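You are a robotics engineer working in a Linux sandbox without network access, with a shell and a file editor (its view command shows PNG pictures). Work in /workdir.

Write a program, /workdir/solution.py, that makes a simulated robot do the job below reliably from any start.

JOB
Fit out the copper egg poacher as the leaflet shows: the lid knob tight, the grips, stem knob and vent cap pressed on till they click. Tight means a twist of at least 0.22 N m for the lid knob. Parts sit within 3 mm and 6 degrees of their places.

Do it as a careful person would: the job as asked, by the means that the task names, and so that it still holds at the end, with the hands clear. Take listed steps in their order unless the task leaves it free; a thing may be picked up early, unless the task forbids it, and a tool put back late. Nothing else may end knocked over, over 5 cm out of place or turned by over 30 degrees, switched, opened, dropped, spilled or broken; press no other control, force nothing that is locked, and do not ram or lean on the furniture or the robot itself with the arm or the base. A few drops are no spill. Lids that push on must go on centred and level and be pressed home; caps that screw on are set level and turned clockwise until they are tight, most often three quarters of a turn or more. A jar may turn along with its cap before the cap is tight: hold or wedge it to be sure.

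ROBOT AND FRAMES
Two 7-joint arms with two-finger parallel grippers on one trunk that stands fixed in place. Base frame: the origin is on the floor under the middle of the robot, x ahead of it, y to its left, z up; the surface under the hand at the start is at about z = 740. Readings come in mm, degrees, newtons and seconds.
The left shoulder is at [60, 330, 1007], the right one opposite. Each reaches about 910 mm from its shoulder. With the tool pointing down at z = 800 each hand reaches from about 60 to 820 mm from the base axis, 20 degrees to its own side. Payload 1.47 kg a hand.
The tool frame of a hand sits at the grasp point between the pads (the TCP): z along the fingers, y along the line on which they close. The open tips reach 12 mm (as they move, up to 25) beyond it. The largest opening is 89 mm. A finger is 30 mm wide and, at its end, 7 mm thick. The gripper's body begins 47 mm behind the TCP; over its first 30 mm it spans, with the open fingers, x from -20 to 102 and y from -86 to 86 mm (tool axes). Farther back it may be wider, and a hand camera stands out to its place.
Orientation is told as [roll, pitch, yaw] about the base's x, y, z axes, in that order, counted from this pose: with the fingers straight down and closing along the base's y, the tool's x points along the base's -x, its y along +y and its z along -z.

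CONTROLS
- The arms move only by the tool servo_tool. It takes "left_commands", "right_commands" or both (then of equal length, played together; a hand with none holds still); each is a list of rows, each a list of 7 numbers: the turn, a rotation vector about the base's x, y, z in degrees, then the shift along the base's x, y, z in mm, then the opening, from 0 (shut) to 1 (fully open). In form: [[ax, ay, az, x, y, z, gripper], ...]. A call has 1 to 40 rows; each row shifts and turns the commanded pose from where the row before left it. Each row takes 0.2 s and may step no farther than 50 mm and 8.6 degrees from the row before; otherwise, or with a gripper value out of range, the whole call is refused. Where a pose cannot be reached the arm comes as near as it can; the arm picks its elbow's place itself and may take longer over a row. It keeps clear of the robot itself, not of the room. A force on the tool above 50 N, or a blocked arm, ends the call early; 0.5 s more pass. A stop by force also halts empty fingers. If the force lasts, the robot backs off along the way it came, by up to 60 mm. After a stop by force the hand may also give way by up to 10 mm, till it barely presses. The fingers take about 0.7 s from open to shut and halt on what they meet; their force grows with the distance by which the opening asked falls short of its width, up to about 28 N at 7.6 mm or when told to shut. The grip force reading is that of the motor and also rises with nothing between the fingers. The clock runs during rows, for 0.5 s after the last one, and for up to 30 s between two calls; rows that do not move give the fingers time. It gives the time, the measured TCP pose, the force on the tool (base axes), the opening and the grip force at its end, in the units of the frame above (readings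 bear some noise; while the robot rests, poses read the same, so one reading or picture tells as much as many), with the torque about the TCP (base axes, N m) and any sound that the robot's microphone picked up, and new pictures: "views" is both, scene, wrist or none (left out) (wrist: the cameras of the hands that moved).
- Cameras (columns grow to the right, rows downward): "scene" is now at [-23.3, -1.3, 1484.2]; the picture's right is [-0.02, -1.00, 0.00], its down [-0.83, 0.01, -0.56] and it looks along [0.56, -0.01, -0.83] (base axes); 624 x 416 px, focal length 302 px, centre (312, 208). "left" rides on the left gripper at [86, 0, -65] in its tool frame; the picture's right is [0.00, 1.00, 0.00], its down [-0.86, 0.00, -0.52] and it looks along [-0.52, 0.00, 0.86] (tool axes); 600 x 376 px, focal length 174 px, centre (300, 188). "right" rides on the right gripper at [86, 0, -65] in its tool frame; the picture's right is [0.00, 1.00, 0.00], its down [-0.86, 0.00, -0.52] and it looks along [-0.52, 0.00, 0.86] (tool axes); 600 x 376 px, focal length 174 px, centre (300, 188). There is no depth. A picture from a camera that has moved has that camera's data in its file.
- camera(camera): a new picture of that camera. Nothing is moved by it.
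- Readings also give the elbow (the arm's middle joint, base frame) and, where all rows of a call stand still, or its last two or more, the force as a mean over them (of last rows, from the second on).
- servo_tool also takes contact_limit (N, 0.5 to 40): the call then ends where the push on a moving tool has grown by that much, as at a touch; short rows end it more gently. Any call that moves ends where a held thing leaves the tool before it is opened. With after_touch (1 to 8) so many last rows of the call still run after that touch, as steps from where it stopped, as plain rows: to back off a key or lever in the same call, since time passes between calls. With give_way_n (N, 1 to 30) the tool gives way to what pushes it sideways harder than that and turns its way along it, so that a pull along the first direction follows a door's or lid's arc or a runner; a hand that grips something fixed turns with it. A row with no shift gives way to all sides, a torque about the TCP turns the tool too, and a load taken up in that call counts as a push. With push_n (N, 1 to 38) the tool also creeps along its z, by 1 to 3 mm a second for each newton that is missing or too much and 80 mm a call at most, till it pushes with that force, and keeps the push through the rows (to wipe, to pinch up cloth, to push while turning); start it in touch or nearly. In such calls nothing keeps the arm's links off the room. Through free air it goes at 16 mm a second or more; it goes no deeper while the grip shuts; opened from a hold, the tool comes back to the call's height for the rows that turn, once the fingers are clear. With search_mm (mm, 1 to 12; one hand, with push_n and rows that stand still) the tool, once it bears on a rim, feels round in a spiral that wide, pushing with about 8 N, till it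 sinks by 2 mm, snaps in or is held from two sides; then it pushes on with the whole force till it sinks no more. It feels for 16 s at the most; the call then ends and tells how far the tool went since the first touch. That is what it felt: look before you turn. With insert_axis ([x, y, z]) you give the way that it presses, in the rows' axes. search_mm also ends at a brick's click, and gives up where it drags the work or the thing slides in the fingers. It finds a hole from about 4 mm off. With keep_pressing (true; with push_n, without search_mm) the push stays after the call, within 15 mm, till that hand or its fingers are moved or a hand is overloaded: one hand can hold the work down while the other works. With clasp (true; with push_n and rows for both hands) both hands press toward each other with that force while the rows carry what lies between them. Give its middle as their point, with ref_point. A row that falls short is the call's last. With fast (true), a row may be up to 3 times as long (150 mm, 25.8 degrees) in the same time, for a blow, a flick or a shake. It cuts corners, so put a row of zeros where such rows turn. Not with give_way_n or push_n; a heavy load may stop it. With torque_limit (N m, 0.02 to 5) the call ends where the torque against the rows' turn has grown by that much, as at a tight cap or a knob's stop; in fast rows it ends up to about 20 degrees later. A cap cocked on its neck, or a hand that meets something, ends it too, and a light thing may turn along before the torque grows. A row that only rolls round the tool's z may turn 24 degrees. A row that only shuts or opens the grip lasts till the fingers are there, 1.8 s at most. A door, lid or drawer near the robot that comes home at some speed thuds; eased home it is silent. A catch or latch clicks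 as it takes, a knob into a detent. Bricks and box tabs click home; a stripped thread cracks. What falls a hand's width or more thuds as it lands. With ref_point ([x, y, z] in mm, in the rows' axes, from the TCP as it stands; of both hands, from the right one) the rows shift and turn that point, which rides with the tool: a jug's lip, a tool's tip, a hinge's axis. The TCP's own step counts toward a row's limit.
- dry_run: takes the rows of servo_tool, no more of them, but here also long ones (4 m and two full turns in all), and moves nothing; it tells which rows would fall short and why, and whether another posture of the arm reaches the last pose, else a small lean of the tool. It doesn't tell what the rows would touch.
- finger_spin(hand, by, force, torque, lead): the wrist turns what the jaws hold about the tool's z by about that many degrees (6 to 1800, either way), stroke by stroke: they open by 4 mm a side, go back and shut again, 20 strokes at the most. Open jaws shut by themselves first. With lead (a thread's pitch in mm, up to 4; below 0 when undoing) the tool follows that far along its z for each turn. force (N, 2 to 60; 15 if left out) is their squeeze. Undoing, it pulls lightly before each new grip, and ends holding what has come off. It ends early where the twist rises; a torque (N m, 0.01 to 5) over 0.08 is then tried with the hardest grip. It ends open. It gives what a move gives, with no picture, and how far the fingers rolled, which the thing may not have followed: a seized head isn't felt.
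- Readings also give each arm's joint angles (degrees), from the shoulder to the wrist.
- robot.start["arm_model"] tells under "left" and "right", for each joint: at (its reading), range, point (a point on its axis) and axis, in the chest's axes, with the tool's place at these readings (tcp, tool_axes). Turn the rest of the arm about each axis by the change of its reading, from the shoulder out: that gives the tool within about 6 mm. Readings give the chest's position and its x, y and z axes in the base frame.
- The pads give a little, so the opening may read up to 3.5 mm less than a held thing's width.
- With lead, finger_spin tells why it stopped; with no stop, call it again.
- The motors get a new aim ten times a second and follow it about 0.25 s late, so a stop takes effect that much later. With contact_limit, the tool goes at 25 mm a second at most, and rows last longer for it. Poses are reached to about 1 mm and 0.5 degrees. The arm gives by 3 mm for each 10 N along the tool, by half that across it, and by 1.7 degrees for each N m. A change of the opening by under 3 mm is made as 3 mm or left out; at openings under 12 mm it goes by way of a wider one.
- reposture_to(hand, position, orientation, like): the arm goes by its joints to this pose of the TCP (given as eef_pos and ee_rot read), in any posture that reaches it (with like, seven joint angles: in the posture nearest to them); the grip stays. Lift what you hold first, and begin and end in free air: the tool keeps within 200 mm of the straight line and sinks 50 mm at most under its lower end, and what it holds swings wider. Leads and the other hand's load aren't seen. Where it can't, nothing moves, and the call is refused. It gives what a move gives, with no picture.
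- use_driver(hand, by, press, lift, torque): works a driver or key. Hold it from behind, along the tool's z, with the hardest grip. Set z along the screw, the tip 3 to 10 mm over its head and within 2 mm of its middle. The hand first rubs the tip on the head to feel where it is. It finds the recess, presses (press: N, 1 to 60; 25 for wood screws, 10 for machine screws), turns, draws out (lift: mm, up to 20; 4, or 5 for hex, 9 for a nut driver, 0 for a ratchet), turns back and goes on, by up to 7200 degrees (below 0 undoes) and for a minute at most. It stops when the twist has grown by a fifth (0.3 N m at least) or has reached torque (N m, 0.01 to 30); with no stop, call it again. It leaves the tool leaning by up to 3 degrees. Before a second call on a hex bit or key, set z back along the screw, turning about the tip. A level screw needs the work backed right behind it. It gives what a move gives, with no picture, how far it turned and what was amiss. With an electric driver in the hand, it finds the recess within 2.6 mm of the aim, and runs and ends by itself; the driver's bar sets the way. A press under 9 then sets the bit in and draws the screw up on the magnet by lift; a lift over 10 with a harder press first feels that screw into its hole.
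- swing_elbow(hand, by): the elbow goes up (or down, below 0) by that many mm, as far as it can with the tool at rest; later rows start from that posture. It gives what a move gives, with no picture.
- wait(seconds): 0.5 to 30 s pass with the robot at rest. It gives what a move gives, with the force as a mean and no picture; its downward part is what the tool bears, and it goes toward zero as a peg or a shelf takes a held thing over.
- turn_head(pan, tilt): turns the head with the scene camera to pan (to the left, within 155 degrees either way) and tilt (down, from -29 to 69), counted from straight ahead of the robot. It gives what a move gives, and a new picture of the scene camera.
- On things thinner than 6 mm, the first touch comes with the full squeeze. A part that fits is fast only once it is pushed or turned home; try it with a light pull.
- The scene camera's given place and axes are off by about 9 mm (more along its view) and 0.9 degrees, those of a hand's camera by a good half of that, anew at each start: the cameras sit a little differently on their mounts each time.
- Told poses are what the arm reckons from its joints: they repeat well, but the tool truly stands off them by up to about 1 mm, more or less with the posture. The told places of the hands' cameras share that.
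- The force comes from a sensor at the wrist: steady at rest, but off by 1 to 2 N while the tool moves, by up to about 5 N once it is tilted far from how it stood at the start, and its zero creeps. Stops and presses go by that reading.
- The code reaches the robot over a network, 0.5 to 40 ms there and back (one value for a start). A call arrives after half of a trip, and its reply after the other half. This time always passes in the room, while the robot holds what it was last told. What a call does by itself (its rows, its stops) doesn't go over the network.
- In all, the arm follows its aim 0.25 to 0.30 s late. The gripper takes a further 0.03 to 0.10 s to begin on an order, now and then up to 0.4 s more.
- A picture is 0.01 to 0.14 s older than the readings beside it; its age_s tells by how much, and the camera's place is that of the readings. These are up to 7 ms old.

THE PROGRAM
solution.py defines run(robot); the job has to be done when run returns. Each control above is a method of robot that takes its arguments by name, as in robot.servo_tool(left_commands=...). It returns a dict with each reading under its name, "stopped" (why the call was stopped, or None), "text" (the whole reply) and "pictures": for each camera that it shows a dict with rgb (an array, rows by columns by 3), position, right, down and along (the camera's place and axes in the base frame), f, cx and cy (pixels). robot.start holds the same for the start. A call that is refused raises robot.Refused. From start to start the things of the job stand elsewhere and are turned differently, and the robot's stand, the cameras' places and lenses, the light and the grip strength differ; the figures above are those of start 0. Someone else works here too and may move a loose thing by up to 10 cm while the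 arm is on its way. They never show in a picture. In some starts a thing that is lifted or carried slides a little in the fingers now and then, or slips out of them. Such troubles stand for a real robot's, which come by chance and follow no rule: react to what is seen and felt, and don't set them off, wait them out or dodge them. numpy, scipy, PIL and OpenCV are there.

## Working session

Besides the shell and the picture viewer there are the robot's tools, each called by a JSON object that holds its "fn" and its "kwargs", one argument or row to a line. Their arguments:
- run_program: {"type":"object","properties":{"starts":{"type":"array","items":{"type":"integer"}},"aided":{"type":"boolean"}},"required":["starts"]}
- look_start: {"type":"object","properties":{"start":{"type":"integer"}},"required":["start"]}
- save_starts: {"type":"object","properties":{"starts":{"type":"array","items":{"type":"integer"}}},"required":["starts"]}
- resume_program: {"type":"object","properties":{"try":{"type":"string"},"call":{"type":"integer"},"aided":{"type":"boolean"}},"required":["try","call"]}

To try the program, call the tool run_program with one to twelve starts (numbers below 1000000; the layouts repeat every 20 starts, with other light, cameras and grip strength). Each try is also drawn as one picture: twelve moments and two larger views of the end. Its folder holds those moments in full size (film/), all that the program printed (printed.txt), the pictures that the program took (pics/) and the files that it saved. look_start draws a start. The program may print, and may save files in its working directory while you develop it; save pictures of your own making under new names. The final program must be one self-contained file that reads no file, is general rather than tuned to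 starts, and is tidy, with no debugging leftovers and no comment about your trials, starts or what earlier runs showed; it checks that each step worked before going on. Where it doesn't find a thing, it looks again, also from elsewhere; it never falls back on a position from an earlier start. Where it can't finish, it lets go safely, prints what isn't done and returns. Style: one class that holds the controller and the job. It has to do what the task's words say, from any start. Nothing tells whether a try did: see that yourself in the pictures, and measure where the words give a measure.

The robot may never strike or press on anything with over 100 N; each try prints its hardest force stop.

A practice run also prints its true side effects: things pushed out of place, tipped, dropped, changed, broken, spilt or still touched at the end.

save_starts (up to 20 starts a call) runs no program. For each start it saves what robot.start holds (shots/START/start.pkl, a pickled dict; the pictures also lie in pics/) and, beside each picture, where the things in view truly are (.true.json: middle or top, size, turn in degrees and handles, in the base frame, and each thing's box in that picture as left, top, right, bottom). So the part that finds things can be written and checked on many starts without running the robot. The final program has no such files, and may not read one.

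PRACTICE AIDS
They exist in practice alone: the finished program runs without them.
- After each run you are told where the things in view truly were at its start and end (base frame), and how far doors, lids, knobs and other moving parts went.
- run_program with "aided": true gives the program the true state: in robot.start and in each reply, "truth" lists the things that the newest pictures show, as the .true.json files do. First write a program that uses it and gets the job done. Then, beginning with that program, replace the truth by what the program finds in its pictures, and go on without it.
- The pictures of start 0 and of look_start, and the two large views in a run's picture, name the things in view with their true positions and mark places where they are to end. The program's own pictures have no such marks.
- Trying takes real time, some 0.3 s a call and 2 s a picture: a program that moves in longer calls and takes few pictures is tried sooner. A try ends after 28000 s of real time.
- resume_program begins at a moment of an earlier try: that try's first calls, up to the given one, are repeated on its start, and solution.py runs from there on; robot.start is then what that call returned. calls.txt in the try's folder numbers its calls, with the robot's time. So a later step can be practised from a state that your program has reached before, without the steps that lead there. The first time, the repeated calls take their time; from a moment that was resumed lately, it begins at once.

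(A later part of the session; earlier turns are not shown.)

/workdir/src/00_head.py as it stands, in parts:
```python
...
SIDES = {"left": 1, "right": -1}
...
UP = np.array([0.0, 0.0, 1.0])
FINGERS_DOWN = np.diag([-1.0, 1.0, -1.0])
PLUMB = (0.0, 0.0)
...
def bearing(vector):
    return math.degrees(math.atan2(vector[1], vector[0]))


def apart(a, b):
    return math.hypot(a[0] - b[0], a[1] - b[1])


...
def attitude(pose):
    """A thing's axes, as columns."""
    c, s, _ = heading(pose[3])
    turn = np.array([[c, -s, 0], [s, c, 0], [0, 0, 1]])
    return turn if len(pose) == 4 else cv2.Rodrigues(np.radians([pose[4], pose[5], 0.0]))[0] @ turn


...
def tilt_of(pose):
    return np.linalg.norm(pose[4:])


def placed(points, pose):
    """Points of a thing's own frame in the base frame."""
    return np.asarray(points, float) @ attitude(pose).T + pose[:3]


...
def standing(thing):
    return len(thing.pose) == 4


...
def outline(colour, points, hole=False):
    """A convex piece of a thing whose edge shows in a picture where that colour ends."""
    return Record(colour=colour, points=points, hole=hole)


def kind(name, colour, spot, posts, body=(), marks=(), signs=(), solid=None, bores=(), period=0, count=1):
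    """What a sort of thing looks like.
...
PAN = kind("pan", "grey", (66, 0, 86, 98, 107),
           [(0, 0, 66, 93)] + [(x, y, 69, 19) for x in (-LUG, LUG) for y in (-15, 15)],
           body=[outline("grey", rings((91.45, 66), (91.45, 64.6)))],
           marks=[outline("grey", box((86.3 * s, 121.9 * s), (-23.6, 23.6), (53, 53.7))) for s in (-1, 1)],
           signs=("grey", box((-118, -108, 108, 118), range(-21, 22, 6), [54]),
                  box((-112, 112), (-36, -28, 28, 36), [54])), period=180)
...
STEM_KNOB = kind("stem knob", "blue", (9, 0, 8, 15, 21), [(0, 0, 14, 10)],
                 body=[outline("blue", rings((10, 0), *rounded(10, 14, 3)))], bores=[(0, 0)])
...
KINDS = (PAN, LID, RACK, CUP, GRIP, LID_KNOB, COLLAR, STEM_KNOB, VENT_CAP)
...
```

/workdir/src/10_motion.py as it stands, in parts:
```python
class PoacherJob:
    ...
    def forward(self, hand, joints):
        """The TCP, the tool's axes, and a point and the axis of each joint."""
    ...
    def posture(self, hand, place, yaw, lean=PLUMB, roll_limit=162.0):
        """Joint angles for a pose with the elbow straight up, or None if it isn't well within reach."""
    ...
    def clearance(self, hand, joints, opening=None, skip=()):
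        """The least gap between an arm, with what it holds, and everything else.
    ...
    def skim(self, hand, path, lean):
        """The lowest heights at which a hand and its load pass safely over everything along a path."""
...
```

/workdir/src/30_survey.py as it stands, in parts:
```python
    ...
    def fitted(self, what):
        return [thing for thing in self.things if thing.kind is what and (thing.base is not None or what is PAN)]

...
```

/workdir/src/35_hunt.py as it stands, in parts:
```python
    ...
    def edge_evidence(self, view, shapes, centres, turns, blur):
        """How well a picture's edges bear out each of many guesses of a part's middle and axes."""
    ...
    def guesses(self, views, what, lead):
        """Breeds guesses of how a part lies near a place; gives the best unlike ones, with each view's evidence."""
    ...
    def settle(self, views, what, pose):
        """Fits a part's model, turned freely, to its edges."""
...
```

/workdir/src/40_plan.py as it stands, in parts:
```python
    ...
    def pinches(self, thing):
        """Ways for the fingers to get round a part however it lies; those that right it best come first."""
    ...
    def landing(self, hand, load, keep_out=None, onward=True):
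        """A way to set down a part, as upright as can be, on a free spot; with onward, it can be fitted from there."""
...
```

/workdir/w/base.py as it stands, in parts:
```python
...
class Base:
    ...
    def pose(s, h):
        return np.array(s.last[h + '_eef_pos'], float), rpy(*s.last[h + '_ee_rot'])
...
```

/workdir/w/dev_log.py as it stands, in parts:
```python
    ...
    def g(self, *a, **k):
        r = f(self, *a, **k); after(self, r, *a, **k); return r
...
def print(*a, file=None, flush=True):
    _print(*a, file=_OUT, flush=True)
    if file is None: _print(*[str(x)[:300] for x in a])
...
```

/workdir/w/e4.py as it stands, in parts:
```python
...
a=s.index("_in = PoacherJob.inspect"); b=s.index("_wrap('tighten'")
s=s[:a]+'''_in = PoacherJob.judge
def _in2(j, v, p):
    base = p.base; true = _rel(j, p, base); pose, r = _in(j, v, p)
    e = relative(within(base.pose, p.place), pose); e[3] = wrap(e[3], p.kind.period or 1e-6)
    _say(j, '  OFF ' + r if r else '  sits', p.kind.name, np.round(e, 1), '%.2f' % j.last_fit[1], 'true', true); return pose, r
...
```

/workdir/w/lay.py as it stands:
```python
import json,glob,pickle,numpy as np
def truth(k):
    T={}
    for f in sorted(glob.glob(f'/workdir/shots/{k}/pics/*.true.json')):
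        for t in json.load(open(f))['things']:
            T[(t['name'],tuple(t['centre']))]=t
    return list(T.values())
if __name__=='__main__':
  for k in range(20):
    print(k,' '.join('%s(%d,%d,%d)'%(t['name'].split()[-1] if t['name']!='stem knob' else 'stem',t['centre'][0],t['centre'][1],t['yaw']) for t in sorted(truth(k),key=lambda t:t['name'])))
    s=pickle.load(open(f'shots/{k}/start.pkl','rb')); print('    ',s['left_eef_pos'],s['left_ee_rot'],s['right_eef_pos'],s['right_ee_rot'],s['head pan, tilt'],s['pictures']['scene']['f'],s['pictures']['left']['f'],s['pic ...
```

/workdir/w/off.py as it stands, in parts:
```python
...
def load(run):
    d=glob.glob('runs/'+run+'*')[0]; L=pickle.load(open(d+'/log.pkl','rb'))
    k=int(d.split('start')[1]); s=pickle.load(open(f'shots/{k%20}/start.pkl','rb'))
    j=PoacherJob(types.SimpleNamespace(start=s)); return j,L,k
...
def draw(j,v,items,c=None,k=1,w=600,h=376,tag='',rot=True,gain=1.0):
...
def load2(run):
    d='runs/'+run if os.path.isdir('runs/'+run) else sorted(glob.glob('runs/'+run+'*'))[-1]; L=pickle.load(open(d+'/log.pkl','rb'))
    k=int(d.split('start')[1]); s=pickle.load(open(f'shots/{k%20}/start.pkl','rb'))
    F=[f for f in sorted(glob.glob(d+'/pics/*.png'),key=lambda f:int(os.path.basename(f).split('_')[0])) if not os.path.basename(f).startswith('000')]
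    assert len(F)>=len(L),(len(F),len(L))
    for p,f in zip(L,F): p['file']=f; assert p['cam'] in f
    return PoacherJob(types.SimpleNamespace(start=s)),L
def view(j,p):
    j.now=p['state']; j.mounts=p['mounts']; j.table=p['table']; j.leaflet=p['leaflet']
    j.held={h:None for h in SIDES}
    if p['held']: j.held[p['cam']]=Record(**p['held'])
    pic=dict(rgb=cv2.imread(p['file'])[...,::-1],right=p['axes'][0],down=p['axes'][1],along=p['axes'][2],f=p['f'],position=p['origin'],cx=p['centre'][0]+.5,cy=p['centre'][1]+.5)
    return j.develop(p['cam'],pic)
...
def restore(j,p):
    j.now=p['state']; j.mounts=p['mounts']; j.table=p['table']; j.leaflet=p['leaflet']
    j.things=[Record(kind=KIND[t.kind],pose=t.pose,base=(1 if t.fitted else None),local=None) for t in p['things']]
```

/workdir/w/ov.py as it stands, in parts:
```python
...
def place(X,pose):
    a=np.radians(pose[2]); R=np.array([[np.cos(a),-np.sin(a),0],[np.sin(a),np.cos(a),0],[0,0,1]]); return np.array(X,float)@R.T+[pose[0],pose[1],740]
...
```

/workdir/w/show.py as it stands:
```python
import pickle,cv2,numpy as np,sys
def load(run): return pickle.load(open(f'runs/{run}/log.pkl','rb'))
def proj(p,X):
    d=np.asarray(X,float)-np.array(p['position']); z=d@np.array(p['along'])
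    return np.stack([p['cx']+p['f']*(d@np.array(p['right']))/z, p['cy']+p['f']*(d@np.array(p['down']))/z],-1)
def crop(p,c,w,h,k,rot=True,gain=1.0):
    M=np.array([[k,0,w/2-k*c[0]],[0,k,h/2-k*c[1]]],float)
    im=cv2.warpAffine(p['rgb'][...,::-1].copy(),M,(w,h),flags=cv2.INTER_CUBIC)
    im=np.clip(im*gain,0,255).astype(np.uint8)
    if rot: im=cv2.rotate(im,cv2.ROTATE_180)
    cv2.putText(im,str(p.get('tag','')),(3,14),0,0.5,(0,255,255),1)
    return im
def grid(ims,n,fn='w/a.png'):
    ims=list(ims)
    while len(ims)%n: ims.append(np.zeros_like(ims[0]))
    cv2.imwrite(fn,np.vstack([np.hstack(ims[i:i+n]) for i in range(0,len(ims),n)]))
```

```bash
cd /workdir; sed -n 1,62p src/10_motion.py; cat w/mk.sh w/p.sh w/res.sh w/ed.py w/dev_log.py w/dev_x.py; cat w/off.py; ls w; ls runs 2>/dev/null | tail; ls
```

```text
class PoacherJob:
    """The controller of the robot and the job."""

    def __init__(self, robot):
        self.robot = robot
        self.now = robot.start
        self.arms = {hand: self.read_arm(hand) for hand in SIDES}
        self.aim = {hand: self.tcp(hand) for hand in SIDES}
        self.opening = {hand: FULL_OPEN for hand in SIDES}
        self.parking = {hand: self.posture(hand, self.arms[hand].point[0] + [240, 70 * side, 70], 120 * side)
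                        for hand, side in SIDES.items()}
        self.mounts = {camera: np.zeros(6) for camera in ("scene", *SIDES)}
        self.things, self.lost, self.suspects = [], [], []
        self.table = self.leaflet = None
        self.chance, self.setbacks, self.refits = np.random.default_rng(0), 0, 0
        self.table_colour = {}
        self.held = {hand: None for hand in SIDES}

    # ------------------------------------------------------------------ readings

    def tcp(self, hand):
        return np.array(self.now[hand + "_eef_pos"], float)

    def yaw(self, hand):
        return self.now[hand + "_ee_rot"][2]

    def axes(self, hand):
        return Rotation.from_euler("xyz", self.now[hand + "_ee_rot"], degrees=True).as_matrix() @ FINGERS_DOWN

    def width(self, hand):
        return self.now[hand + "_grip_width"]

    def push(self, hand):
        return self.now[hand + "_wrist_force"][2]

    def twist(self, hand):
        return self.now[hand + "_torque"][2]

    def joints(self, hand):
        return np.array(self.now[hand + "_joint angles"], float)

    # ---------------------------------------------------------------- kinematics

    def read_arm(self, hand):
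        model = self.robot.start["arm_model"][hand]
        chest = np.array(self.robot.start["chest position"])
        axis = np.array(model["axis"])
        axis /= np.linalg.norm(axis, axis=1)[:, None]
        return Record(at=np.array(model["at"]), axis=axis, point=np.array(model["point"]) + chest,
                      cross=np.array([np.cross(np.eye(3), a) for a in axis]), range=np.array(model["range"]),
                      tcp=np.array(model["tcp"]) + chest, tool=np.array(model["tool_axes"]).T)

    def forward(self, hand, joints):
        """The TCP, the tool's axes, and a point and the axis of each joint."""
        arm = self.arms[hand]
        turn, shift, points, axes = np.eye(3), np.zeros(3), [], []
        for axis, point, cross, angle in zip(arm.axis, arm.point, arm.cross, np.radians(joints - arm.at)):
            points.append(turn @ point + shift)
            axes.append(turn @ axis)
            bend = np.eye(3) + math.sin(angle) * cross + (1 - math.cos(angle)) * cross @ cross
            shift = shift + turn @ (point - bend @ point)
            turn = turn @ bend
#!/bin/bash
cd /workdir; cat src/[0-9]*.py w/dev_log.py "$@" > solution.py; python3 -m py_compile solution.py && echo built
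#!/bin/bash
d=$(ls -d runs/*_start* | tail -1); [ -n "$1" ] && d=$(ls -d runs/$1* | tail -1)
sed -E 's/; the commanded pose[^[]*//; s/\[\]$//; s/ +/ /g' $d/say.txt | cut -c1-${2:-170}
#!/bin/bash
cd /workdir; d=$(ls -d runs/$1* | tail -1)
python3 -c "
import pickle; s=pickle.load(open('$d/states.pkl','rb')); print('_RESUME =', repr(($2, s[$2])))" > w/_res.py
shift; shift; w/mk.sh w/_res.py "$@"
def sub(fn, a, b, n=1):
    fn = 'src/' + fn; s = open(fn).read(); assert s.count(a) >= 1, (fn, a); open(fn, 'w').write(s.replace(a, b) if n == 0 else s.replace(a, b, n))
def cut(fn, a, b, new):
    fn = 'src/' + fn; s = open(fn).read(); i = s.index(a); k = s.index(b, i + 1) if b else len(s); open(fn, 'w').write(s[:i] + new + s[k:])
H, M, V, S, P, W = '00_head.py', '10_motion.py', '20_vision.py', '30_survey.py', '40_plan.py', '50_work.py'


import pickle, traceback, time as _time
np.set_printoptions(suppress=True, precision=2, linewidth=200)
_LOG = []
def _strip(x):
    return Record(kind=x.kind.name, pose=x.pose.copy(), fitted=x.base is not None)
def _wrap(name, after):
    f = getattr(PoacherJob, name)
    def g(self, *a, **k):
        r = f(self, *a, **k); after(self, r, *a, **k); return r
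    setattr(PoacherJob, name, g)
def _snap(j, v, cam):
    h = j.held.get(cam)
    _LOG.append(dict(cam=cam, f=v.f, axes=v.axes, origin=v.origin, centre=v.centre, mounts=dict(j.mounts), things=[_strip(t) for t in j.things], leaflet=j.leaflet, table=j.table,
        held=None if h is None else dict(kind=h.thing.kind.name, offset=h.offset, outline=h.outline, width=h.width), truth=j.last_truth,
        state={k: x for k, x in j.now.items() if k not in ('pictures', 'arm_model', 'truth')}))
_OUT = open('say.txt', 'w')
def _say(j, *a): print('%5.0f #%d' % (j.now['t'], len(_LOG)), *a, flush=True, file=_OUT)
_print = print
def print(*a, file=None, flush=True):
    _print(*a, file=_OUT, flush=True)
    if file is None: _print(*[str(x)[:300] for x in a])
def _st(j, h): return '%s y%.1f F%s T%.2f w%.1f' % (j.tcp(h), j.yaw(h), np.array(j.now[h + '_wrist_force']), j.twist(h), j.width(h))
_wrap('snap', _snap)
_wrap('survey', lambda j, r: _say(j, 'survey', ' '.join('%s(%.0f,%.0f,%.0f)' % (t.kind.name.split()[0], *t.pose[[0, 1, 3]]) for t in j.things), 'leaflet', j.leaflet))
_wrap('take', lambda j, r, g: _say(j, 'took', g.thing.kind.name, g.hand, g.thing.pose, 'yaw %.0f lean %.0f %.0f' % (g.yaw, *g.lean), 'off', j.held[g.hand].offset, 'w', j.held[g.hand].width))
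_wrap('set_down', lambda j, r, l, **k: _say(j, 'set down', l.pose, 'yaw %.0f pitch %.0f' % (l.yaw, l.lean[0])))
def _tr(j, what, pose):
    c = [t for t in j.last_truth or [] if t['name'] == _TN.get(what.name, what.name)]
    t = min(c, key=lambda t: apart(t['centre'], pose), default=None)
    return '' if t is None else 'true err %s tilt %.0f' % (np.round(placed([0, 0, t['size'][2] / 2], pose) - t['centre'], 1), t['tilt'])
_wrap('identify', lambda j, r, v, what, lead: _say(j, '  identify', what.name, lead.round(), r[0].round(), 'tilt %.0f sc %.2f' % (tilt_of(r[0]), r[1]), _tr(j, what, r[0])))
_wrap('leads', lambda j, r, v, what: _say(j, '  leads', what.name, *[l.round(2) for l in r]))
_wrap('make_room', lambda j, r, t: _say(j, '  made room for', t.kind.name))
_wrap('slide_pan', lambda j, r, *a: _say(j, '  slide', r))
_co = PoacherJob.close_on
def _co2(j, g):
    r = _co(j, g)
    if not r: _say(j, '  MISS', g.place, 'yaw %.0f lean %.0f %.0f' % (g.yaw, *g.lean), 'width', g.width, 'last', j.last_shut)
    return r
PoacherJob.close_on = _co2
_ft = PoacherJob.feel_to
def _ft2(j, h, place):
    r = _ft(j, h, place); j.last_shut = ('short by', j.tcp(h) - place); return r
PoacherJob.feel_to = _ft2
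_so = PoacherJob.set_opening
def _so2(j, h, o):
    _so(j, h, o)
    if o == 0: j.last_shut = (*j.last_shut, 'w', j.width(h))
PoacherJob.set_opening = _so2
_wrap('lower_in', lambda j, r, h, task, plan: _say(j, '  in', j.tcp(h) - r, 'F', np.array(j.now[h + '_wrist_force']), 'j3 %.0f' % j.joints(h)[2]))
_sv = PoacherJob.servo
def _sv2(j, h, *a, **k):
    if 'search_mm' not in k: return _sv(j, h, *a, **k)
    p = j.tcp(h); r = _sv(j, h, *a, **k); _say(j, '    SEARCH', j.tcp(h) - p, np.array(j.now[h + '_wrist_force']), r, [l[:150] for l in j.now['text'].splitlines() if 'felt' in l or 'sank' in l or 'search' in l]); return r
PoacherJob.servo = _sv2
_wrap('press_home', lambda j, r, h: _say(j, '  pressed', _st(j, h)))
_wrap('screw_home', lambda j, r, h, *a: _say(j, '  screwed', _st(j, h)))
_TN = {'pan': 'copper pan', 'rack': 'cup rack', 'lid': 'copper lid', 'collar': 'brass knob collar'}
def _true(j, thing, near=None):
    c = [t for t in j.last_truth or [] if t['name'] == _TN.get(thing.kind.name, thing.kind.name)]
    t = min(c, key=lambda t: apart(t['centre'], thing.pose if near is None else near), default=None)
    return None if t is None else np.r_[t['centre'][:2], t['foot_top_z'][0], thing.pose[3] + wrap(t['yaw'] - thing.pose[3], thing.kind.period or 1e-6)]
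def _rel(j, p, base):
    a, b = _true(j, base), _true(j, p)
    return '' if a is None or b is None else np.round(relative(a, b) - p.place, 1)
_in = PoacherJob.judge
def _in2(j, v, p):
    base = p.base; true = _rel(j, p, base); pose, r = _in(j, v, p)
    e = relative(within(base.pose, p.place), pose); e[3] = wrap(e[3], p.kind.period or 1e-6)
    _say(j, '  OFF ' + r if r else '  sits', p.kind.name, np.round(e, 1), '%.2f' % j.last_fit[1], 'true', true); return pose, r
PoacherJob.judge = _in2
_wrap('tighten', lambda j, r, h, *a: _say(j, '    tighten', r, a, _st(j, h)))
_fit = PoacherJob.fit; PoacherJob.fits = []
def _fit2(self, *a, **k):
    self.last_fit = _fit(self, *a, **k); self.fits = self.fits[-5:] + [(*self.last_fit, a[1])]; return self.last_fit
PoacherJob.fit = _fit2
_sp = PoacherJob.sight_poacher
def _sp2(j, views):
    p = j.anchor().pose.copy()
    try: return _sp(j, views)
    finally: _say(j, '  poacher', j.last_fit[0], 'd', j.last_fit[0] - p, '%.2f' % j.last_fit[1])
PoacherJob.sight_poacher = _sp2
_note = PoacherJob.note
def _note2(j, h, reply, aim=None):
    heard = [l for l in reply['text'].splitlines() if l.startswith('heard') and 'snap' not in l]
    if heard or reply['stopped'] and not any(w in reply['stopped'] for w in ('as much as was asked', 'by as much', 'torque', 'twist')):
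        _say(j, '    !', reply['stopped'], heard, reply[h + '_eef_pos'])
    return _note(j, h, reply, aim)
PoacherJob.note = _note2
def _snap2(self, camera):
    o = self.robot.camera(camera=camera); self.last_truth = o.get('truth')
    v = self.develop(camera, o['pictures'][camera]); _snap(self, v, camera)
    return v
PoacherJob.snap = _snap2
import io, base64, zlib
_STATES, _CALLS, _RESUME = {}, [0], None
_FIXED = {('k', i): k for i, k in enumerate(KINDS)}; _FIXED['p', 0] = PLUMB
class _P(pickle.Pickler):
    def persistent_id(self, o):
        return next((key for key, k in _FIXED.items() if k is o), None) if isinstance(o, Record) or o is PLUMB else None
class _U(pickle.Unpickler):
    def persistent_load(self, key): return _FIXED[tuple(key)]
def _keep(j):
    for t in j.things: t.sightings = []
    b = io.BytesIO(); _P(b).dump({k: v for k, v in vars(j).items() if k not in ('robot', 'now', 'last_fit', 'last_truth', 'fits')})
    _STATES[_CALLS[0]] = base64.b64encode(zlib.compress(b.getvalue())).decode()
_ad = PoacherJob.advance
def _ad2(j):
    _say(j, '==', j.undone()[0].kind.name, 'call', _CALLS[0], *['lost ' + l.kind.name for l in j.lost]); _keep(j); _ad(j)
PoacherJob.advance = _ad2
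class _Counting:
    def __init__(self, robot): self._r, self.start, self.Refused = robot, robot.start, robot.Refused
    def __getattr__(self, name):
        def call(**k):
            _CALLS[0] += 1
            return getattr(self._r, name)(**k)
        return call
def _run(robot):
    robot = _Counting(robot)
    if _RESUME is None: return PoacherJob(robot).work()
    j = PoacherJob.__new__(PoacherJob); vars(j).update(_U(io.BytesIO(zlib.decompress(base64.b64decode(_RESUME[1])))).load())
    j.robot, j.now, _CALLS[0] = robot, robot.start, _RESUME[0]
    j.work()
def run(robot):
    t0 = _time.process_time()
    try: _run(robot)
    except Exception: print(traceback.format_exc(limit=-3)[-700:])
    print('cpu %.0f' % (_time.process_time() - t0))
    pickle.dump(_LOG, open('log.pkl', 'wb')); pickle.dump(_STATES, open('states.pkl', 'wb'))

_play = PoacherJob.play
_X = Record(rng=None, drops=0)
def _play2(j, hand, moves, **o):
    load = j.held[hand]
    if _X.rng is None: _X.rng = np.random.default_rng(int(j.robot.start['left_eef_pos'][0] * 10) + _SEED)
    if load is None or o or np.abs(moves[:, :2]).sum() < 40 or _X.drops >= _MAX or _X.rng.random() > _RATE.get(load.thing.kind.name, _RATE[None]):
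        return _play(j, hand, moves, **o)
    k = 1 + int(len(moves) * _X.rng.random() ** 0.6); w = load.width; _X.drops += 1
    rows = [[0., 0., t, x, y, z, 0. if i < k else min(1., (w + 14) / FULL_OPEN)] for i, (x, y, z, t) in enumerate(moves.tolist() + [[0., 0., 0., 0.]] * 3)][:min(k + 2, 40)]
    j.now = j.robot.servo_tool(**{hand + '_commands': rows}); j.aim[hand] = j.tcp(hand); j.opening[hand] = w + 14
    _say(j, 'INJECT', load.thing.kind.name, j.tcp(hand)); j.lose(hand)
PoacherJob.play = _play2
_SEED, _MAX, _RATE = 0, 6, {None: 0.33}
import sys,glob,pickle,time,types,os; sys.path.insert(0,'w')
from show import crop,grid
from lay import truth
exec(''.join(open(f).read() for f in sorted(glob.glob('src/[0-9]*.py'))))
np.set_printoptions(suppress=True,precision=2,linewidth=200)
NAMES={'copper pan':PAN,'cup rack':RACK,'egg cup':CUP,'copper lid':LID,'brass knob collar':COLLAR,'side grip':GRIP,'stem knob':STEM_KNOB,'lid knob':LID_KNOB,'vent cap':VENT_CAP}
def load(run):
    d=glob.glob('runs/'+run+'*')[0]; L=pickle.load(open(d+'/log.pkl','rb'))
    k=int(d.split('start')[1]); s=pickle.load(open(f'shots/{k%20}/start.pkl','rb'))
    j=PoacherJob(types.SimpleNamespace(start=s)); return j,L,k
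def dev(j,p):
    j.now=p['state']; return j.develop(p['cam'],p)
def terr(T,what,pose):
    c=[t for t in T if NAMES.get(t['name']) is what]
    if not c: return np.full(3,99.)
    t=min(c,key=lambda t:apart(t['centre'],pose))
    return np.r_[pose[:2]-t['centre'][:2],wrap(pose[3]-t['yaw'],what.period) if what.period else 0]
def draw(j,v,items,c=None,k=1,w=600,h=376,tag='',rot=True,gain=1.0):
    c=v.centre if c is None else (j.project(v,np.array(c[:3],float)) if len(c)>2 else np.array(c))
    rgb=v.rgb*(0.6+0.4*v.open[...,None])
    im=crop(dict(rgb=rgb.astype(np.uint8),tag=''),c,w,h,k,rot=False,gain=gain)
    for shapes,pose in items:
        for s in shapes:
            _,px,_=j.trace(v,s,pose,shapes)
            for q in (px-c)*k+[w/2,h/2]:
                if 0<=q[0]<w-1 and 0<=q[1]<h-1: im[int(round(q[1])),int(round(q[0]))]=(0,255,0)
    if rot and v.camera!='scene': im=cv2.rotate(im,cv2.ROTATE_180)
    cv2.putText(im,tag,(3,14),0,0.5,(0,255,255),1); return im
KIND={k.name:k for k in KINDS}
def load2(run):
    d='runs/'+run if os.path.isdir('runs/'+run) else sorted(glob.glob('runs/'+run+'*'))[-1]; L=pickle.load(open(d+'/log.pkl','rb'))
    k=int(d.split('start')[1]); s=pickle.load(open(f'shots/{k%20}/start.pkl','rb'))
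    F=[f for f in sorted(glob.glob(d+'/pics/*.png'),key=lambda f:int(os.path.basename(f).split('_')[0])) if not os.path.basename(f).startswith('000')]
    assert len(F)>=len(L),(len(F),len(L))
    for p,f in zip(L,F): p['file']=f; assert p['cam'] in f
    return PoacherJob(types.SimpleNamespace(start=s)),L
def view(j,p):
    j.now=p['state']; j.mounts=p['mounts']; j.table=p['table']; j.leaflet=p['leaflet']
    j.held={h:None for h in SIDES}
    if p['held']: j.held[p['cam']]=Record(**p['held'])
    pic=dict(rgb=cv2.imread(p['file'])[...,::-1],right=p['axes'][0],down=p['axes'][1],along=p['axes'][2],f=p['f'],position=p['origin'],cx=p['centre'][0]+.5,cy=p['centre'][1]+.5)
    return j.develop(p['cam'],pic)
def thing(p,name,fitted=None): return [t for t in p['things'] if t.kind==name and fitted in (None,t.fitted)]
def over(j,v,shapes,pose,c=None,k=1.3,w=780,h=490,tag='',win=2,gain=1.0):
    c=v.centre if c is None else j.project(v,np.array(c[:3],float))
    a=draw(j,v,[],c,k,w,h,'',rot=False,gain=gain)
    for s in shapes:
        for q in (j.trace(v,s,pose,shapes)[1]-c)*k+[w/2,h/2]: cv2.circle(a,tuple(int(round(x)) for x in q),1,(0,255,0),-1)
    m=j.match(v,shapes,pose,win); r=j.misfit(m,pose)
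    for q,e in zip((m.edges-c)*k+[w/2,h/2],r):
        if abs(e)>0.8: cv2.circle(a,tuple(int(round(x)) for x in q),1,(0,0,255),-1)
    a=cv2.rotate(a,cv2.ROTATE_180); cv2.putText(a,tag,(3,14),0,0.5,(0,255,255),1); return a
def restore(j,p):
    j.now=p['state']; j.mounts=p['mounts']; j.table=p['table']; j.leaflet=p['leaflet']
    j.things=[Record(kind=KIND[t.kind],pose=t.pose,base=(1 if t.fitted else None),local=None) for t in p['things']]
R.pkl
_res.py
a.png
b.png
ba1.py
ba2.py
base.py
base2.py
dev_collect.py
dev_log.py
dev_truth.py
dev_x.py
drops.pkl
e1.py
e2.py
e3.py
e4.py
ed.py
geo.py
h1.py
h2.pkl
h2.py
h3.py
h4.py
kin.py
lay.py
m0.png
m1.png
m2.png
m3.png
mk.sh
mount4.pkl
mounts.pkl
mounts0.pkl
mounts6.pkl
o1.txt
o2.txt
off.py
ov.py
p.sh
prof
res.sh
shape.py
shelf.pkl
show.py
t.py
t2.py
039_start8
040_start10
040_start14
040_start2
040_start5
040_start9
041_start10
041_start11
041_start12
041_start13
__pycache__
old
pics
runs
shots
solution.py
src
start0
w
```

```bash
cd /workdir; cat src/[0-9]*.py > solution.py; cp -r src old/src_c; w/p.sh 041_start12 200 | grep -vE "poacher \[| in \[|pressed|sits|survey" | tail -30; echo; w/p.sh 041_start13 200 | grep -vE "poacher \[| in \[|pressed|sits|survey" | tail -42
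```

```text
 100 #19 took side grip right [ 279.4 -190.36 740. 153.02] yaw 333 lean 0 0 off [ 0.2 0. 24.7] w 55.9
 100 #19 ! stopped in row 11 (right hand): the held thing left the tool[] [458.5, -86.9, 846.6]
setback: the side grip slipped out of the right hand
 106 #19 == side grip call 48 lost side grip
 117 #23 leads side grip [409. -93.08 746. 0.28] [379. -81.08 752. 0.27] [634. 102. 752. 0.16] [439. -51.08 752. 0.16]
 134 #29 identify side grip [409. -93. 746.] [ 393. -86. 755. -113. -162. 60.] tilt 173 sc 0.95 true err [-0.1 -0.6 0.6] tilt 180
 134 #29 == side grip call 69
 184 #33 slide True
 184 #33 made room for side grip
 184 #33 == side grip call 92 lost side grip
 200 #37 leads side grip [406. -90. 752. 0.32] [376. -84. 746. 0.27] [ 490. -216. 746. 0.18] [444.45 -11.15 746. 0.18]
 217 #43 identify side grip [406. -90. 752.] [ 393. -86. 755. -104. -167. 47.] tilt 173 sc 0.97 true err [-0.1 -0.4 0.5] tilt 180
 217 #43 == side grip call 113
 231 #43 took side grip right [ 392.69 -86.31 754.96 -103.83 -166.63 46.68] yaw -197 lean -30 -7 off [ 8.83 0. 17.39] w 28.7
setback: there is no clear way for the right hand
 233 #43 == side grip call 118
setback: there is no clear way for the right hand
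 238 #43 == side grip call 119
setback: there is no clear way for the right hand
 243 #43 == side grip call 120
setback: there is no clear way for the right hand
 248 #43 == side grip call 121
setback: there is no clear way for the right hand
 253 #43 == side grip call 122
setback: there is no clear way for the right hand
 258 #43 == side grip call 123
setback: there is no clear way for the right hand
while clearing the hands: there is no clear way for the right hand
not fitted: 2 x side grip, 1 x rack, 1 x stem knob, 4 x egg cup, 1 x lid, 1 x collar, 1 x lid knob, 1 x vent cap
cpu 76

 763 #118 == side grip call 366
 782 #118 took side grip left [ 424.65 -112.9 754.67 58.7 130.49 -121.2 ] yaw 36 lean -8 -0 off [-8.72 -0. 11.96] w 55.9
setback: it found no way there; nothing moved
 792 #118 == side grip call 374
 815 #118 set down [ 413.89 -113.15 756.56 170.53 18.12 108.63] yaw 171 pitch 60
 815 #118 == side grip call 380 lost side grip
 834 #122 leads side grip [ 418. -132. 746. 0.28] [422.35 -96.72 752. 0.27] [ 508. -312. 746. 0.2] [ 538. -102. 746. 0.18]
 850 #128 identify side grip [ 418. -132. 746.] [ 424. -115. 754. -9. -14. -88.] tilt 89 sc 0.75 true err [-0.6 -0.1 -0.2] tilt 90
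 850 #128 == side grip call 402
 870 #128 took side grip right [ 423.76 -115.33 753.61 -9.3 -14.45 -87.5 ] yaw -9 lean -16 -0 off [-17.09 0. 18.94] w 55.9
 882 #128 set down [ 426.54 -117.14 742.3 -54.37 -10.31 -7.39] yaw -54 pitch 60
 882 #128 == side grip call 412 lost side grip
 892 #132 leads side grip [ 412. -126. 752. 0.3] [ 442. -108. 746. 0.29] [ 532. -102. 746. 0.19] [ 514. -306. 746. 0.19]
 909 #138 identify side grip [ 412. -126. 752.] [ 425. -115. 755. -91. 171. 53.] tilt 179 sc 0.91 
 909 #138 == side grip call 433
 928 #138 took side grip left [ 425.24 -115.08 754.95 -90.96 170.91 53.49] yaw 36 lean -30 -1 off [ 7.79 0. 15.07] w 28.1
setback: it found no way there; nothing moved
 929 #138 == side grip call 440
 950 #138 set down [ 413.16 -113.06 767.68 -99.28 14.47 88.54] yaw 171 pitch 60
 950 #138 == side grip call 446 lost side grip
 965 #142 leads side grip [ 422.35 -120.72 782. 0.28] [ 422.35 -114.72 752. 0.26] [ 508. -300. 752. 0.22] [ 466. -198. 746. 0.2]
 982 #148 identify side grip [ 422. -121. 782.] [ 428. -116. 768. 80. -15. -89.] tilt 90 sc 0.83 true err [-0.4 0.4 -0.3] tilt 90
 982 #148 == side grip call 467
 1002 #148 took side grip right [ 427.95 -115.81 767.69 80.35 -14.99 -88.56] yaw -10 lean -16 0 off [-17.18 0. 18.56] w 28.1
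 1014 #148 set down [ 426.66 -117.34 745.87 35.39 -11.27 -8. ] yaw -55 pitch 60
 1014 #148 == side grip call 477 lost side grip
 1025 #152 leads side grip [ 436. -126. 746. 0.33] [ 418. -102. 752. 0.27] [ 514. -306. 746. 0.2] [ 538. -288. 746. 0.2]
 1044 #158 identify side grip [ 436. -126. 746.] [ 424. -114. 755. -166. 163. 74.] tilt 180 sc 0.97 true err [ 0.5 -0.1 0.3] tilt 180
 1044 #158 == side grip call 499
 1058 #158 took side grip right [ 424.44 -114.02 754.75 -166.15 163.46 74.37] yaw -235 lean -30 0 off [ 8.28 0. 15.71] w 28.1
setback: there is no clear way for the right hand
 1060 #158 == side grip call 505
setback: there is no clear way for the right hand
 1065 #158 == side grip call 506
setback: there is no clear way for the right hand
 1070 #158 == side grip call 507
setback: there is no clear way for the right hand
 1074 #158 == side grip call 508
setback: there is no clear way for the right hand
while clearing the hands: there is no clear way for the right hand
not fitted: 1 x side grip, 1 x rack, 1 x stem knob, 4 x egg cup, 1 x lid, 1 x collar, 1 x lid knob, 1 x vent cap
cpu 185
```

```bash
cd /workdir; grep -h "held thing left" runs/*/say.txt | wc -l; grep -H "slipped" runs/*/say.txt | grep -v 041_ | sed 's/runs\///; s/\/say.txt//' | cut -c1-110 | tail -40; sed -n '112,121p' runs/041_start12/calls.txt | cut -c1-300; ls runs/041_start12 runs/041_start12/film
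```

```text
6
035_start6:setback: the vent cap slipped out of the right hand
035_start8:setback: the side grip slipped out of the right hand
035_start8:setback: the side grip slipped out of the right hand
037_start10:setback the rack slipped out of the left hand
039_start3:setback the egg cup slipped out of the left hand
040_start9:setback: the vent cap slipped out of the right hand
112 217.1 s reposture_to
113 217.1 s camera
114 221.3 s servo_tool
115 225.0 s reposture_to
116 230.3 s servo_tool
117 231.3 s servo_tool
118 232.7 s servo_tool
119 238.2 s servo_tool
120 243.3 s servo_tool
121 248.1 s servo_tool
runs/041_start12:
calls.txt
film
film.png
log.pkl
pics
printed.txt
say.txt
solution.py
states.pkl

runs/041_start12/film:
00_0s.png
01_11s.png
02_23s.png
03_49s.png
04_78s.png
05_99s.png
06_111s.png
07_141s.png
08_168s.png
09_207s.png
10_238s.png
11_267s.png
```

```bash
cd /workdir; cat >> w/off.py <<'E'
import io,base64,zlib
_FIXED = {('k', i): k for i, k in enumerate(KINDS)}; _FIXED['p', 0] = PLUMB
class _U(pickle.Unpickler):
    def persistent_load(self, key): return _FIXED[tuple(key)]
def state(run, call):
    d=sorted(glob.glob('runs/'+run+'*'))[-1]; S=pickle.load(open(d+'/states.pkl','rb'))
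    j,L=load2(run); vars(j).update(_U(io.BytesIO(zlib.decompress(base64.b64decode(S[call])))).load()); j.now=dict(L[-1]['state'])
    for h in SIDES: put(j,h,j.parking[h])
    return j,L
def put(j,h,q):
    tcp,tool,_,_=j.forward(h,q); j.now=dict(j.now); j.now[h+'_joint angles']=list(q); j.now[h+'_eef_pos']=list(tcp); j.aim[h]=tcp
    j.now[h+'_ee_rot']=list(Rotation.from_matrix(tool@FINGERS_DOWN).as_euler('xyz',degrees=True)); j.now[h+'_grip_width']=j.held[h].width if j.held[h] is not None else j.opening[h]
E
cat > w/t.py <<'E'
exec(open('w/off.py').read())
j,L=state('041_start12',118); h='right'; load=j.held[h]; g=load.grasp
ht=j.skim(h,np.r_[g.place,g.yaw][None],g.lean)[0]
q=j.posture(h,np.r_[g.place[:2],ht+15],g.yaw,g.lean); put(j,h,q); print(q, ht)
l=j.landing(h,load,onward=False); goal=j.posture(h,l.place+22*UP,l.yaw,l.lean,172); print(l.place,l.yaw,l.lean,goal)
print(j.clearance(h,q),j.clearance(h,goal))
for s in np.linspace(0,1,11):
    x=q+s*(goal-q); print(j.forward(h,x)[0], j.clearance(h,x))
print([ (t.kind.name,t.pose.round()) for t in j.things])
print(j.arms[h].range)
E
OMP_NUM_THREADS=1 python3 w/t.py
```

```text
[ 24.06  17.82   0.   124.23  28.07  60.63  20.8 ] 788.450144606722
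[ 382.09 -129.54  768.79] -152.4832630272589 (60.0, 0.0) [ 37.37  44.07   0.   167.45   8.53 -91.13   5.13]
26.703662001691498 34.061159271199244
[393.78 -89.17 803.45] 26.703662001691498
[ 413.74 -102.19  758.2 ] 32.34161621294487
[ 430.63 -116.28  723.51] 20.5657223148326
[ 443.91 -129.1   699.7 ] 14.049824247911275
[ 452.86 -138.89  686.54] 12.0575590099198
[ 456.66 -144.61  683.43] 13.129796372998484
[ 454.55 -146.04  689.59] 17.87270208424495
[ 445.97 -143.8   704.17] 29.355285058245613
[ 430.74 -139.12  726.36] 18.48293935437626
[ 409.16 -133.74  755.45] 17.057656692420245
[ 382.09 -129.54  790.79] 34.061159271199244
[('rack', array([589., 304., 740.,  83.])), ('egg cup', array([310., 421., 740., 300.])), ('pan', array([464.,  69., 740., 135.])), ('stem knob', array([395., 391., 740.,   0.])), ('egg cup', array([420., 230., 740.,   7.])), ('side grip', array([324.,  12., 740.,  96.])), ('vent cap', array([ 340., -190.,  740.,   -7.])), ('lid knob', array([300., -51., 740.,  -9.])), ('egg cup', array([606.,  87., 740., 298.])), ('egg cup', array([392., 541., 740., 141.])), ('lid', array([ 523., -301.,  740.,    0.])), ('collar', array([ 405., -458.,  740.,    0.])), ('side grip', array([ 393.,  -86.,  755., -104., -167.,   47.]))]
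[[-175.  175.]
 [-116.  118.]
 [-175.  175.]
 [  -3.  181.]
 [-175.  175.]
 [ -95.  178.]
 [-175.  175.]]
```

```bash
cd /workdir; w/p.sh 041_start10 220 | grep -vE "poacher \[| in \[|pressed|sits|survey" | sed -n '/INJECT stem/,$p' | head -40; echo; w/p.sh 041_start11 200 | grep -vE "poacher \[| in \[|pressed|sits|survey" | tail -12
```

```text
 472 #76 INJECT stem knob [400.3 29.2 844.1]
setback: the stem knob slipped out of the left hand
 474 #76 == stem knob call 222 lost stem knob
 486 #80 leads stem knob [403.92 26.6 802. 0.43] [404. 58. 746. 0.12] [436. 26. 746. 0.12] [395.92 -9.4 746. 0.11]
 504 #86 identify stem knob [404. 27. 802.] [396. 25. 804. -33. -66. 63.] tilt 91 sc 0.51 true err [-0.4 0.7 -2.1] tilt 0
 521 #88 identify stem knob [404. 58. 746.] [ 408. 55. 757. -125. 35. -31.] tilt 47 sc 0.40 true err [ 3.6 21.8 -44.4] tilt 0
 538 #94 identify stem knob [436. 26. 746.] [426. 25. 754. 180. 5. 34.] tilt 34 sc 0.43 true err [ 29. -4.7 -45.9] tilt 0
 558 #100 identify stem knob [396. -9. 746.] [404. 5. 762. 83. -15. -24.] tilt 28 sc 0.47 true err [ -0.2 -22.4 -37.6] tilt 0
 558 #100 == rack call 277 lost stem knob
 576 #100 MISS [400.3 28.91 809.44] yaw 0 lean 0 0 width 12.9 last ('short by', array([ 0.3 , -0.41, -0.44]), 'w', 19.2)
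setback: the left hand missed the rack
 576 #100 == rack call 284 lost stem knob lost rack
 591 #104 leads rack
 607 #110 identify rack [400. 31. 795.] [390. 29. 813. 114. 1. -7.] tilt 7 sc 0.39 true err [-12.8 -0.8 30.4] tilt 0
 630 #117 leads rack
 652 #124 leads rack [ 808. -138. 746. 0.02] [ 724. -174. 782. 0.01]
setback: the right hand can't get a look at [ 808. -138. 802.]
 652 #124 == rack call 334 lost stem knob
 666 #128 leads stem knob [403.92 26.6 802. 0.37] [419.92 62.6 746. 0.12] [431.92 10.6 746. 0.12] [384. -6. 746. 0.11]
 683 #134 identify stem knob [404. 27. 802.] [ 400. 29. 798. -159. -0. -1.] tilt 1 sc 0.80 true err [-0.8 -0.3 -1.2] tilt 0
 683 #134 == rack call 355
 705 #134 took stem knob right [ 400.25 28.68 797.79 -158.76 -0.43 -0.75] yaw -30 lean 0 0 off [ 0.04 -0. 26.91] w 20.0
 718 #134 set down [ 515. -70. 740. -158.76] yaw -30 pitch 1
 718 #134 == rack call 366 lost stem knob
 728 #138 leads stem knob [520. -70. 746. 0.43] [511.92 -69.4 770. 0.1 ] [479.92 -49.4 846. 0.03]
 748 #142 identify stem knob [520. -70. 746.] [516. -70. 740. 18. -2. 1.] tilt 2 sc 0.90 true err [0.4 0.3 0.4] tilt 0
 748 #142 == rack call 386
 800 #157 == rack call 418 lost rack
 822 #164 leads rack
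 843 #171 leads rack [ 796. -138. 746. 0.03] [ 712. -174. 794. 0.02]
 854 #173 identify rack [ 796. -138. 746.] [ 757. -115. 786. -106. -1. -33.] tilt 33 sc 0.33 true err [ 349.2 -143.4 2.4] tilt 0
 873 #179 identify rack [ 712. -174. 794.] [ 676. -137. 817. 144. -1. -65.] tilt 65 sc 0.53 true err [ 264. -165.7 28.4] tilt 0
 873 #179 == rack call 465
 898 #179 MISS [ 656.66 -136.54 841.34] yaw -1 lean 0 -0 width 12.9 last ('short by', array([-0.16, 0.34, -0.64]), 'w', 0.0)
setback: the right hand missed the rack
 898 #179 == rack call 471 lost rack
 909 #183 leads rack [511.92 46.6 818. 0.06] [451.92 70.6 746. 0.04] [ 784. -162. 746. 0.04]
 927 #189 identify rack [512. 47. 818.] [571. 34. 856. 29. 3. 60.] tilt 60 sc 0.37 true err [179.9 4.6 68.2] tilt 0
 949 #195 identify rack [452. 71. 746.] [400. 28. 782. 89. 1. 0.] tilt 1 sc 0.77 true err [-1.2 -0.8 -0.4] tilt 0
 949 #195 == rack call 505

 287 #65 == side grip call 152 lost side grip
 300 #69 leads side grip [ 385.82 -113.16 752. 0.24] [382. -84. 746. 0.21] [ 385.82 -101.16 782. 0.19] [412. 204. 752. 0.18]
 321 #75 identify side grip [ 386. -113. 752.] [379. -95. 744. 49. -1. 0.] tilt 1 sc 0.77 true err [-0.2 -0.4 0.2] tilt 0
 321 #75 == side grip call 174
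setback: no hand can get hold of the side grip
 321 #75 == side grip call 174 lost side grip
 338 #79 leads side grip [ 385.82 -113.16 752. 0.24] [382. -84. 746. 0.2] [373.82 -89.16 776. 0.19] [412. 216. 746. 0.18]
 357 #85 identify side grip [ 386. -113. 752.] [ 379. -95. 744. -131. -1. 1.] tilt 2 sc 0.77 true err [-0.2 -0.3 0.1] tilt 0
 357 #85 == side grip call 196
setback: no hand can get hold of the side grip
not fitted: 2 x side grip, 1 x rack, 1 x stem knob, 4 x egg cup, 1 x lid, 1 x collar, 1 x lid knob, 1 x vent cap
cpu 66
```

```bash
cd /workdir; cat > w/t.py <<'E'
exec(open('w/off.py').read())
j,L=load2('041_start10'); ims=[]
for k in list(range(80,86))+list(range(128,134)):
    v=view(j,L[k]); ims.append(draw(j,v,[],np.array([400.5,29,805]),k=4,w=200,h=200,tag=str(k)))
cv2.imwrite('w/a.png',np.vstack([np.hstack(ims[:6]),np.hstack(ims[6:])]))
E
OMP_NUM_THREADS=1 python3 w/t.py; cat w/h2.py
```

```text
exec(open('w/off.py').read())
from multiprocessing import Pool
EPS,WL=eval(os.environ.get('PP','0.1,0.3'))
D=pickle.load(open('w/drops.pkl','rb'))
def setup(n,a=0):
    run,i,kn,t,near=D[n]; j,L=load2(run); what=KIND[kn]
    views=[view(j,q) for q in L[i+a:i+a+4]]
    p=L[i]; j.now=p['state']; j.things=[Record(kind=KIND[x.kind],pose=x.pose,base=(1 if x.fitted else None)) for x in p['things'] if x.kind!='junk']
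    return j,views,what,t
def case(n):
    run,i,kn,t,near=D[n]
    j,views,what,t=setup(n)
    s='%2d %-9s t%3d z%d '%(n,kn,t['tilt'],t['centre'][2])
    j,views,what,t=setup(n,4)
    if len(views)<4: return s,None
    t0=time.time(); lead=np.array(t['centre'])+np.random.default_rng(n).normal(0,0.25*min(what.spot[2],50),3)
    p2,sc=j.identify(views,what,lead)
    s+='%s t%3.0f sc %.2f '%(np.round(placed([0,0,t['size'][2]/2],p2)-t['centre'],1),tilt_of(p2),sc)
    return s+(' yaw %.0f'%wrap(bearing(attitude(p2)[:,0])-t['yaw'],what.period) if what.period else ''),p2
if __name__=='__main__':
    sel=[int(a) for a in sys.argv[1:]] or range(len(D))
    with Pool(2) as P_: R=P_.map(case,sel,1)
    print('\n'.join(r[0] for r in R)); pickle.dump(dict(zip(sel,[r[1] for r in R])),open('w/h2.pkl','wb'))
```

View /workdir/w/a.png

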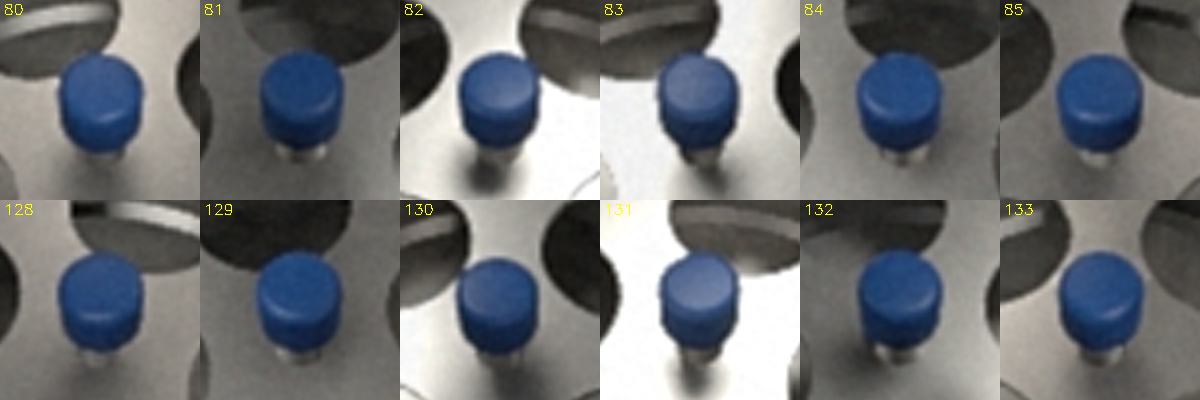

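```bash
cd /workdir; cat > w/t.py <<'E'
exec(open('w/off.py').read())
j,L=load2('041_start10')
for a in (80,128):
    views=[view(j,L[k]) for k in range(a,a+6)]; restore(j,L[a]); what=STEM_KNOB
    for pose,ev in j.guesses(views,what,np.array([404.,26.6,802])):
        p,sc=j.settle(views,what,pose); print(pose.round(1),'t%.0f'%tilt_of(pose),ev.round(2),ev.mean().round(3),p.round(1),'%.2f'%sc)
    p,sc=j.settle(views,what,np.array([400.5,29,798,0,0,0])); print(p,sc)
    shapes = [outline(shape.colour, shape.points - 9*UP, shape.hole) for shape in what.solid]
    print([j.edge_evidence(v,shapes,placed(9*UP,p)[None],attitude(p)[None],0.24).round(2) for v in views])
E
OMP_NUM_THREADS=1 python3 w/t.py
```

```text
[404.1  34.1 804.2  10.6  71.  -56.9] t91 [0.71 0.7  0.62 0.5  0.68 0.65] 0.645 [404.2  34.  803.7  -8.1  68.4 -57.5] 0.51
[395.9  24.1 804.2 -53.2 -70.2  58.6] t91 [0.62 0.67 0.59 0.48 0.7  0.72] 0.63 [395.6  24.9 803.8 -62.6 -62.1  63.5] 0.49
[393.9  29.9 803.8 173.4  11.7  93.3] t94 [0.71 0.57 0.5  0.44 0.74 0.76] 0.618 [393.8  30.2 804.4 168.6  14.7  95. ] 0.48
[ 406.7   28.5  804.  -137.9  -12.   -89.9] t91 [0.71 0.64 0.49 0.46 0.71 0.67] 0.614 [ 406.4   28.1  803.1 -128.8  -15.1  -84.4] 0.49
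[403.9  34.4 803.8  19.7  75.1 -49.1] t90 [0.6  0.59 0.6  0.45 0.71 0.73] 0.612 [404.   34.1 803.7  13.1  70.3 -55.4] 0.49
[397.9  35.4 804.4 -71.2  87.1  32.4] t93 [0.58 0.71 0.59 0.33 0.67 0.78] 0.61 [397.5  34.9 804.4 -71.7  89.8  35.1] 0.49
[400.08  28.99 797.68   5.4   -0.04   0.2 ] 0.8523489932885906
[array([0.52], dtype=float32), array([0.66], dtype=float32), array([0.41], dtype=float32), array([0.3], dtype=float32), array([0.67], dtype=float32), array([0.66], dtype=float32)]
[394.7  24.9 803.6 113.9 -51.7  74.1] t90 [0.73 0.64 0.68 0.39 0.67 0.74] 0.644 [394.7  25.5 804.2 108.9 -50.6  78.6] 0.48
[394.8  24.8 803.6 166.3 -49.2  77.1] t91 [0.71 0.64 0.7  0.37 0.67 0.7 ] 0.633 [394.6  25.6 804.1 160.  -49.2  79.3] 0.48
[405.4  32.1 804.1 -16.8  50.3 -75.5] t91 [0.64 0.78 0.58 0.36 0.65 0.77] 0.631 [405.4  32.4 803.3 -19.8  47.9 -72.3] 0.49
[405.7  32.1 803.9  99.4  48.5 -75.3] t90 [0.68 0.74 0.58 0.37 0.65 0.78] 0.63 [405.4  32.4 803.2 107.7  47.8 -71.6] 0.49
[ 406.3   30.7  804.5 -168.9   25.6  -89.1] t93 [0.62 0.71 0.58 0.32 0.65 0.81] 0.616 [ 406.    31.4  803.5 -157.    35.1  -80.7] 0.48
[393.9  27.2 804.1 -94.4 -20.5  87.6] t90 [0.63 0.67 0.6  0.29 0.67 0.74] 0.597 [ 394.3   26.9  803.9 -104.9  -29.4   85.3] 0.53
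[400.27  28.71 797.8    3.56  -0.29  -0.85] 0.8181818181818182
[array([0.61], dtype=float32), array([0.7], dtype=float32), array([0.43], dtype=float32), array([0.28], dtype=float32), array([0.65], dtype=float32), array([0.62], dtype=float32)]
```

```bash
cd /workdir; cat > w/t.py <<'E'
exec(open('w/off.py').read())
j,L=state('041_start11',174)
th=[t for t in j.things if not standing(t)][0]; pan=j.fitted(PAN)[0]; print(th.pose,pan.pose,apart(th.pose,pan.pose),bearing(th.pose-np.pad(pan.pose,(0,2))))
G=j.pinches(th); print(len(G))
for g in G[:12]:
    print(g.width,g.opening,'%.0f'%g.yaw,np.round(g.lean),'%.0f'%g.cost,g.place)
    for h in SIDES:
        qs=[j.posture(h,p,g.yaw,g.lean) for p in np.linspace(g.place,g.over,3)]
        print('   ',h,[None if q is None else round(j.clearance(h,q,g.opening,[th]),1) for q in qs])
for r in (245,280,320,400,500,600,685): print(r,j.posture('right',np.r_[j.arms['right'].point[0][:2]+[r,0],800],180))
E
OMP_NUM_THREADS=1 python3 w/t.py
```

```text
Traceback (most recent call last):
  File "/workdir/w/t.py", line 3, in <module>
    th=[t for t in j.things if not standing(t)][0]; pan=j.fitted(PAN)[0]; print(th.pose,pan.pose,apart(th.pose,pan.pose),bearing(th.pose-np.pad(pan.pose,(0,2))))
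       ~~~~~~~~~~~~~~~~~~~~~~~~~~~~~~~~~~~~~~~~^^^
IndexError: list index out of range
```

```bash
cd /workdir; sed -i "s/^th=\[t for t in j.things if not standing(t)\]\[0\];/th=loose_thing(GRIP,np.array([379,-95,744,49,-1,0.])); j.things.append(th);/" w/t.py; OMP_NUM_THREADS=1 python3 w/t.py
```

```text
[379. -95. 744.  49.  -1.   0.] [405.82 -81.16 740.    88.47] 30.181339273101372 -152.70716767121368
0
245 [  0.   -25.92   0.   173.31   0.01  32.6    0.01]
280 [  0.   -17.24   0.   166.72   0.01  30.52   0.01]
320 [  0.    -9.06   0.   159.08   0.01  29.99   0.01]
400 [ -0.     4.56   0.   143.17   0.01  32.27   0.01]
500 [ -0.    19.84   0.   121.31   0.01  38.85   0.01]
600 [-0.   36.03  0.   95.01  0.01 48.96  0.01]
685 [-0.   54.49  0.   62.73  0.01 62.77  0.01]
```

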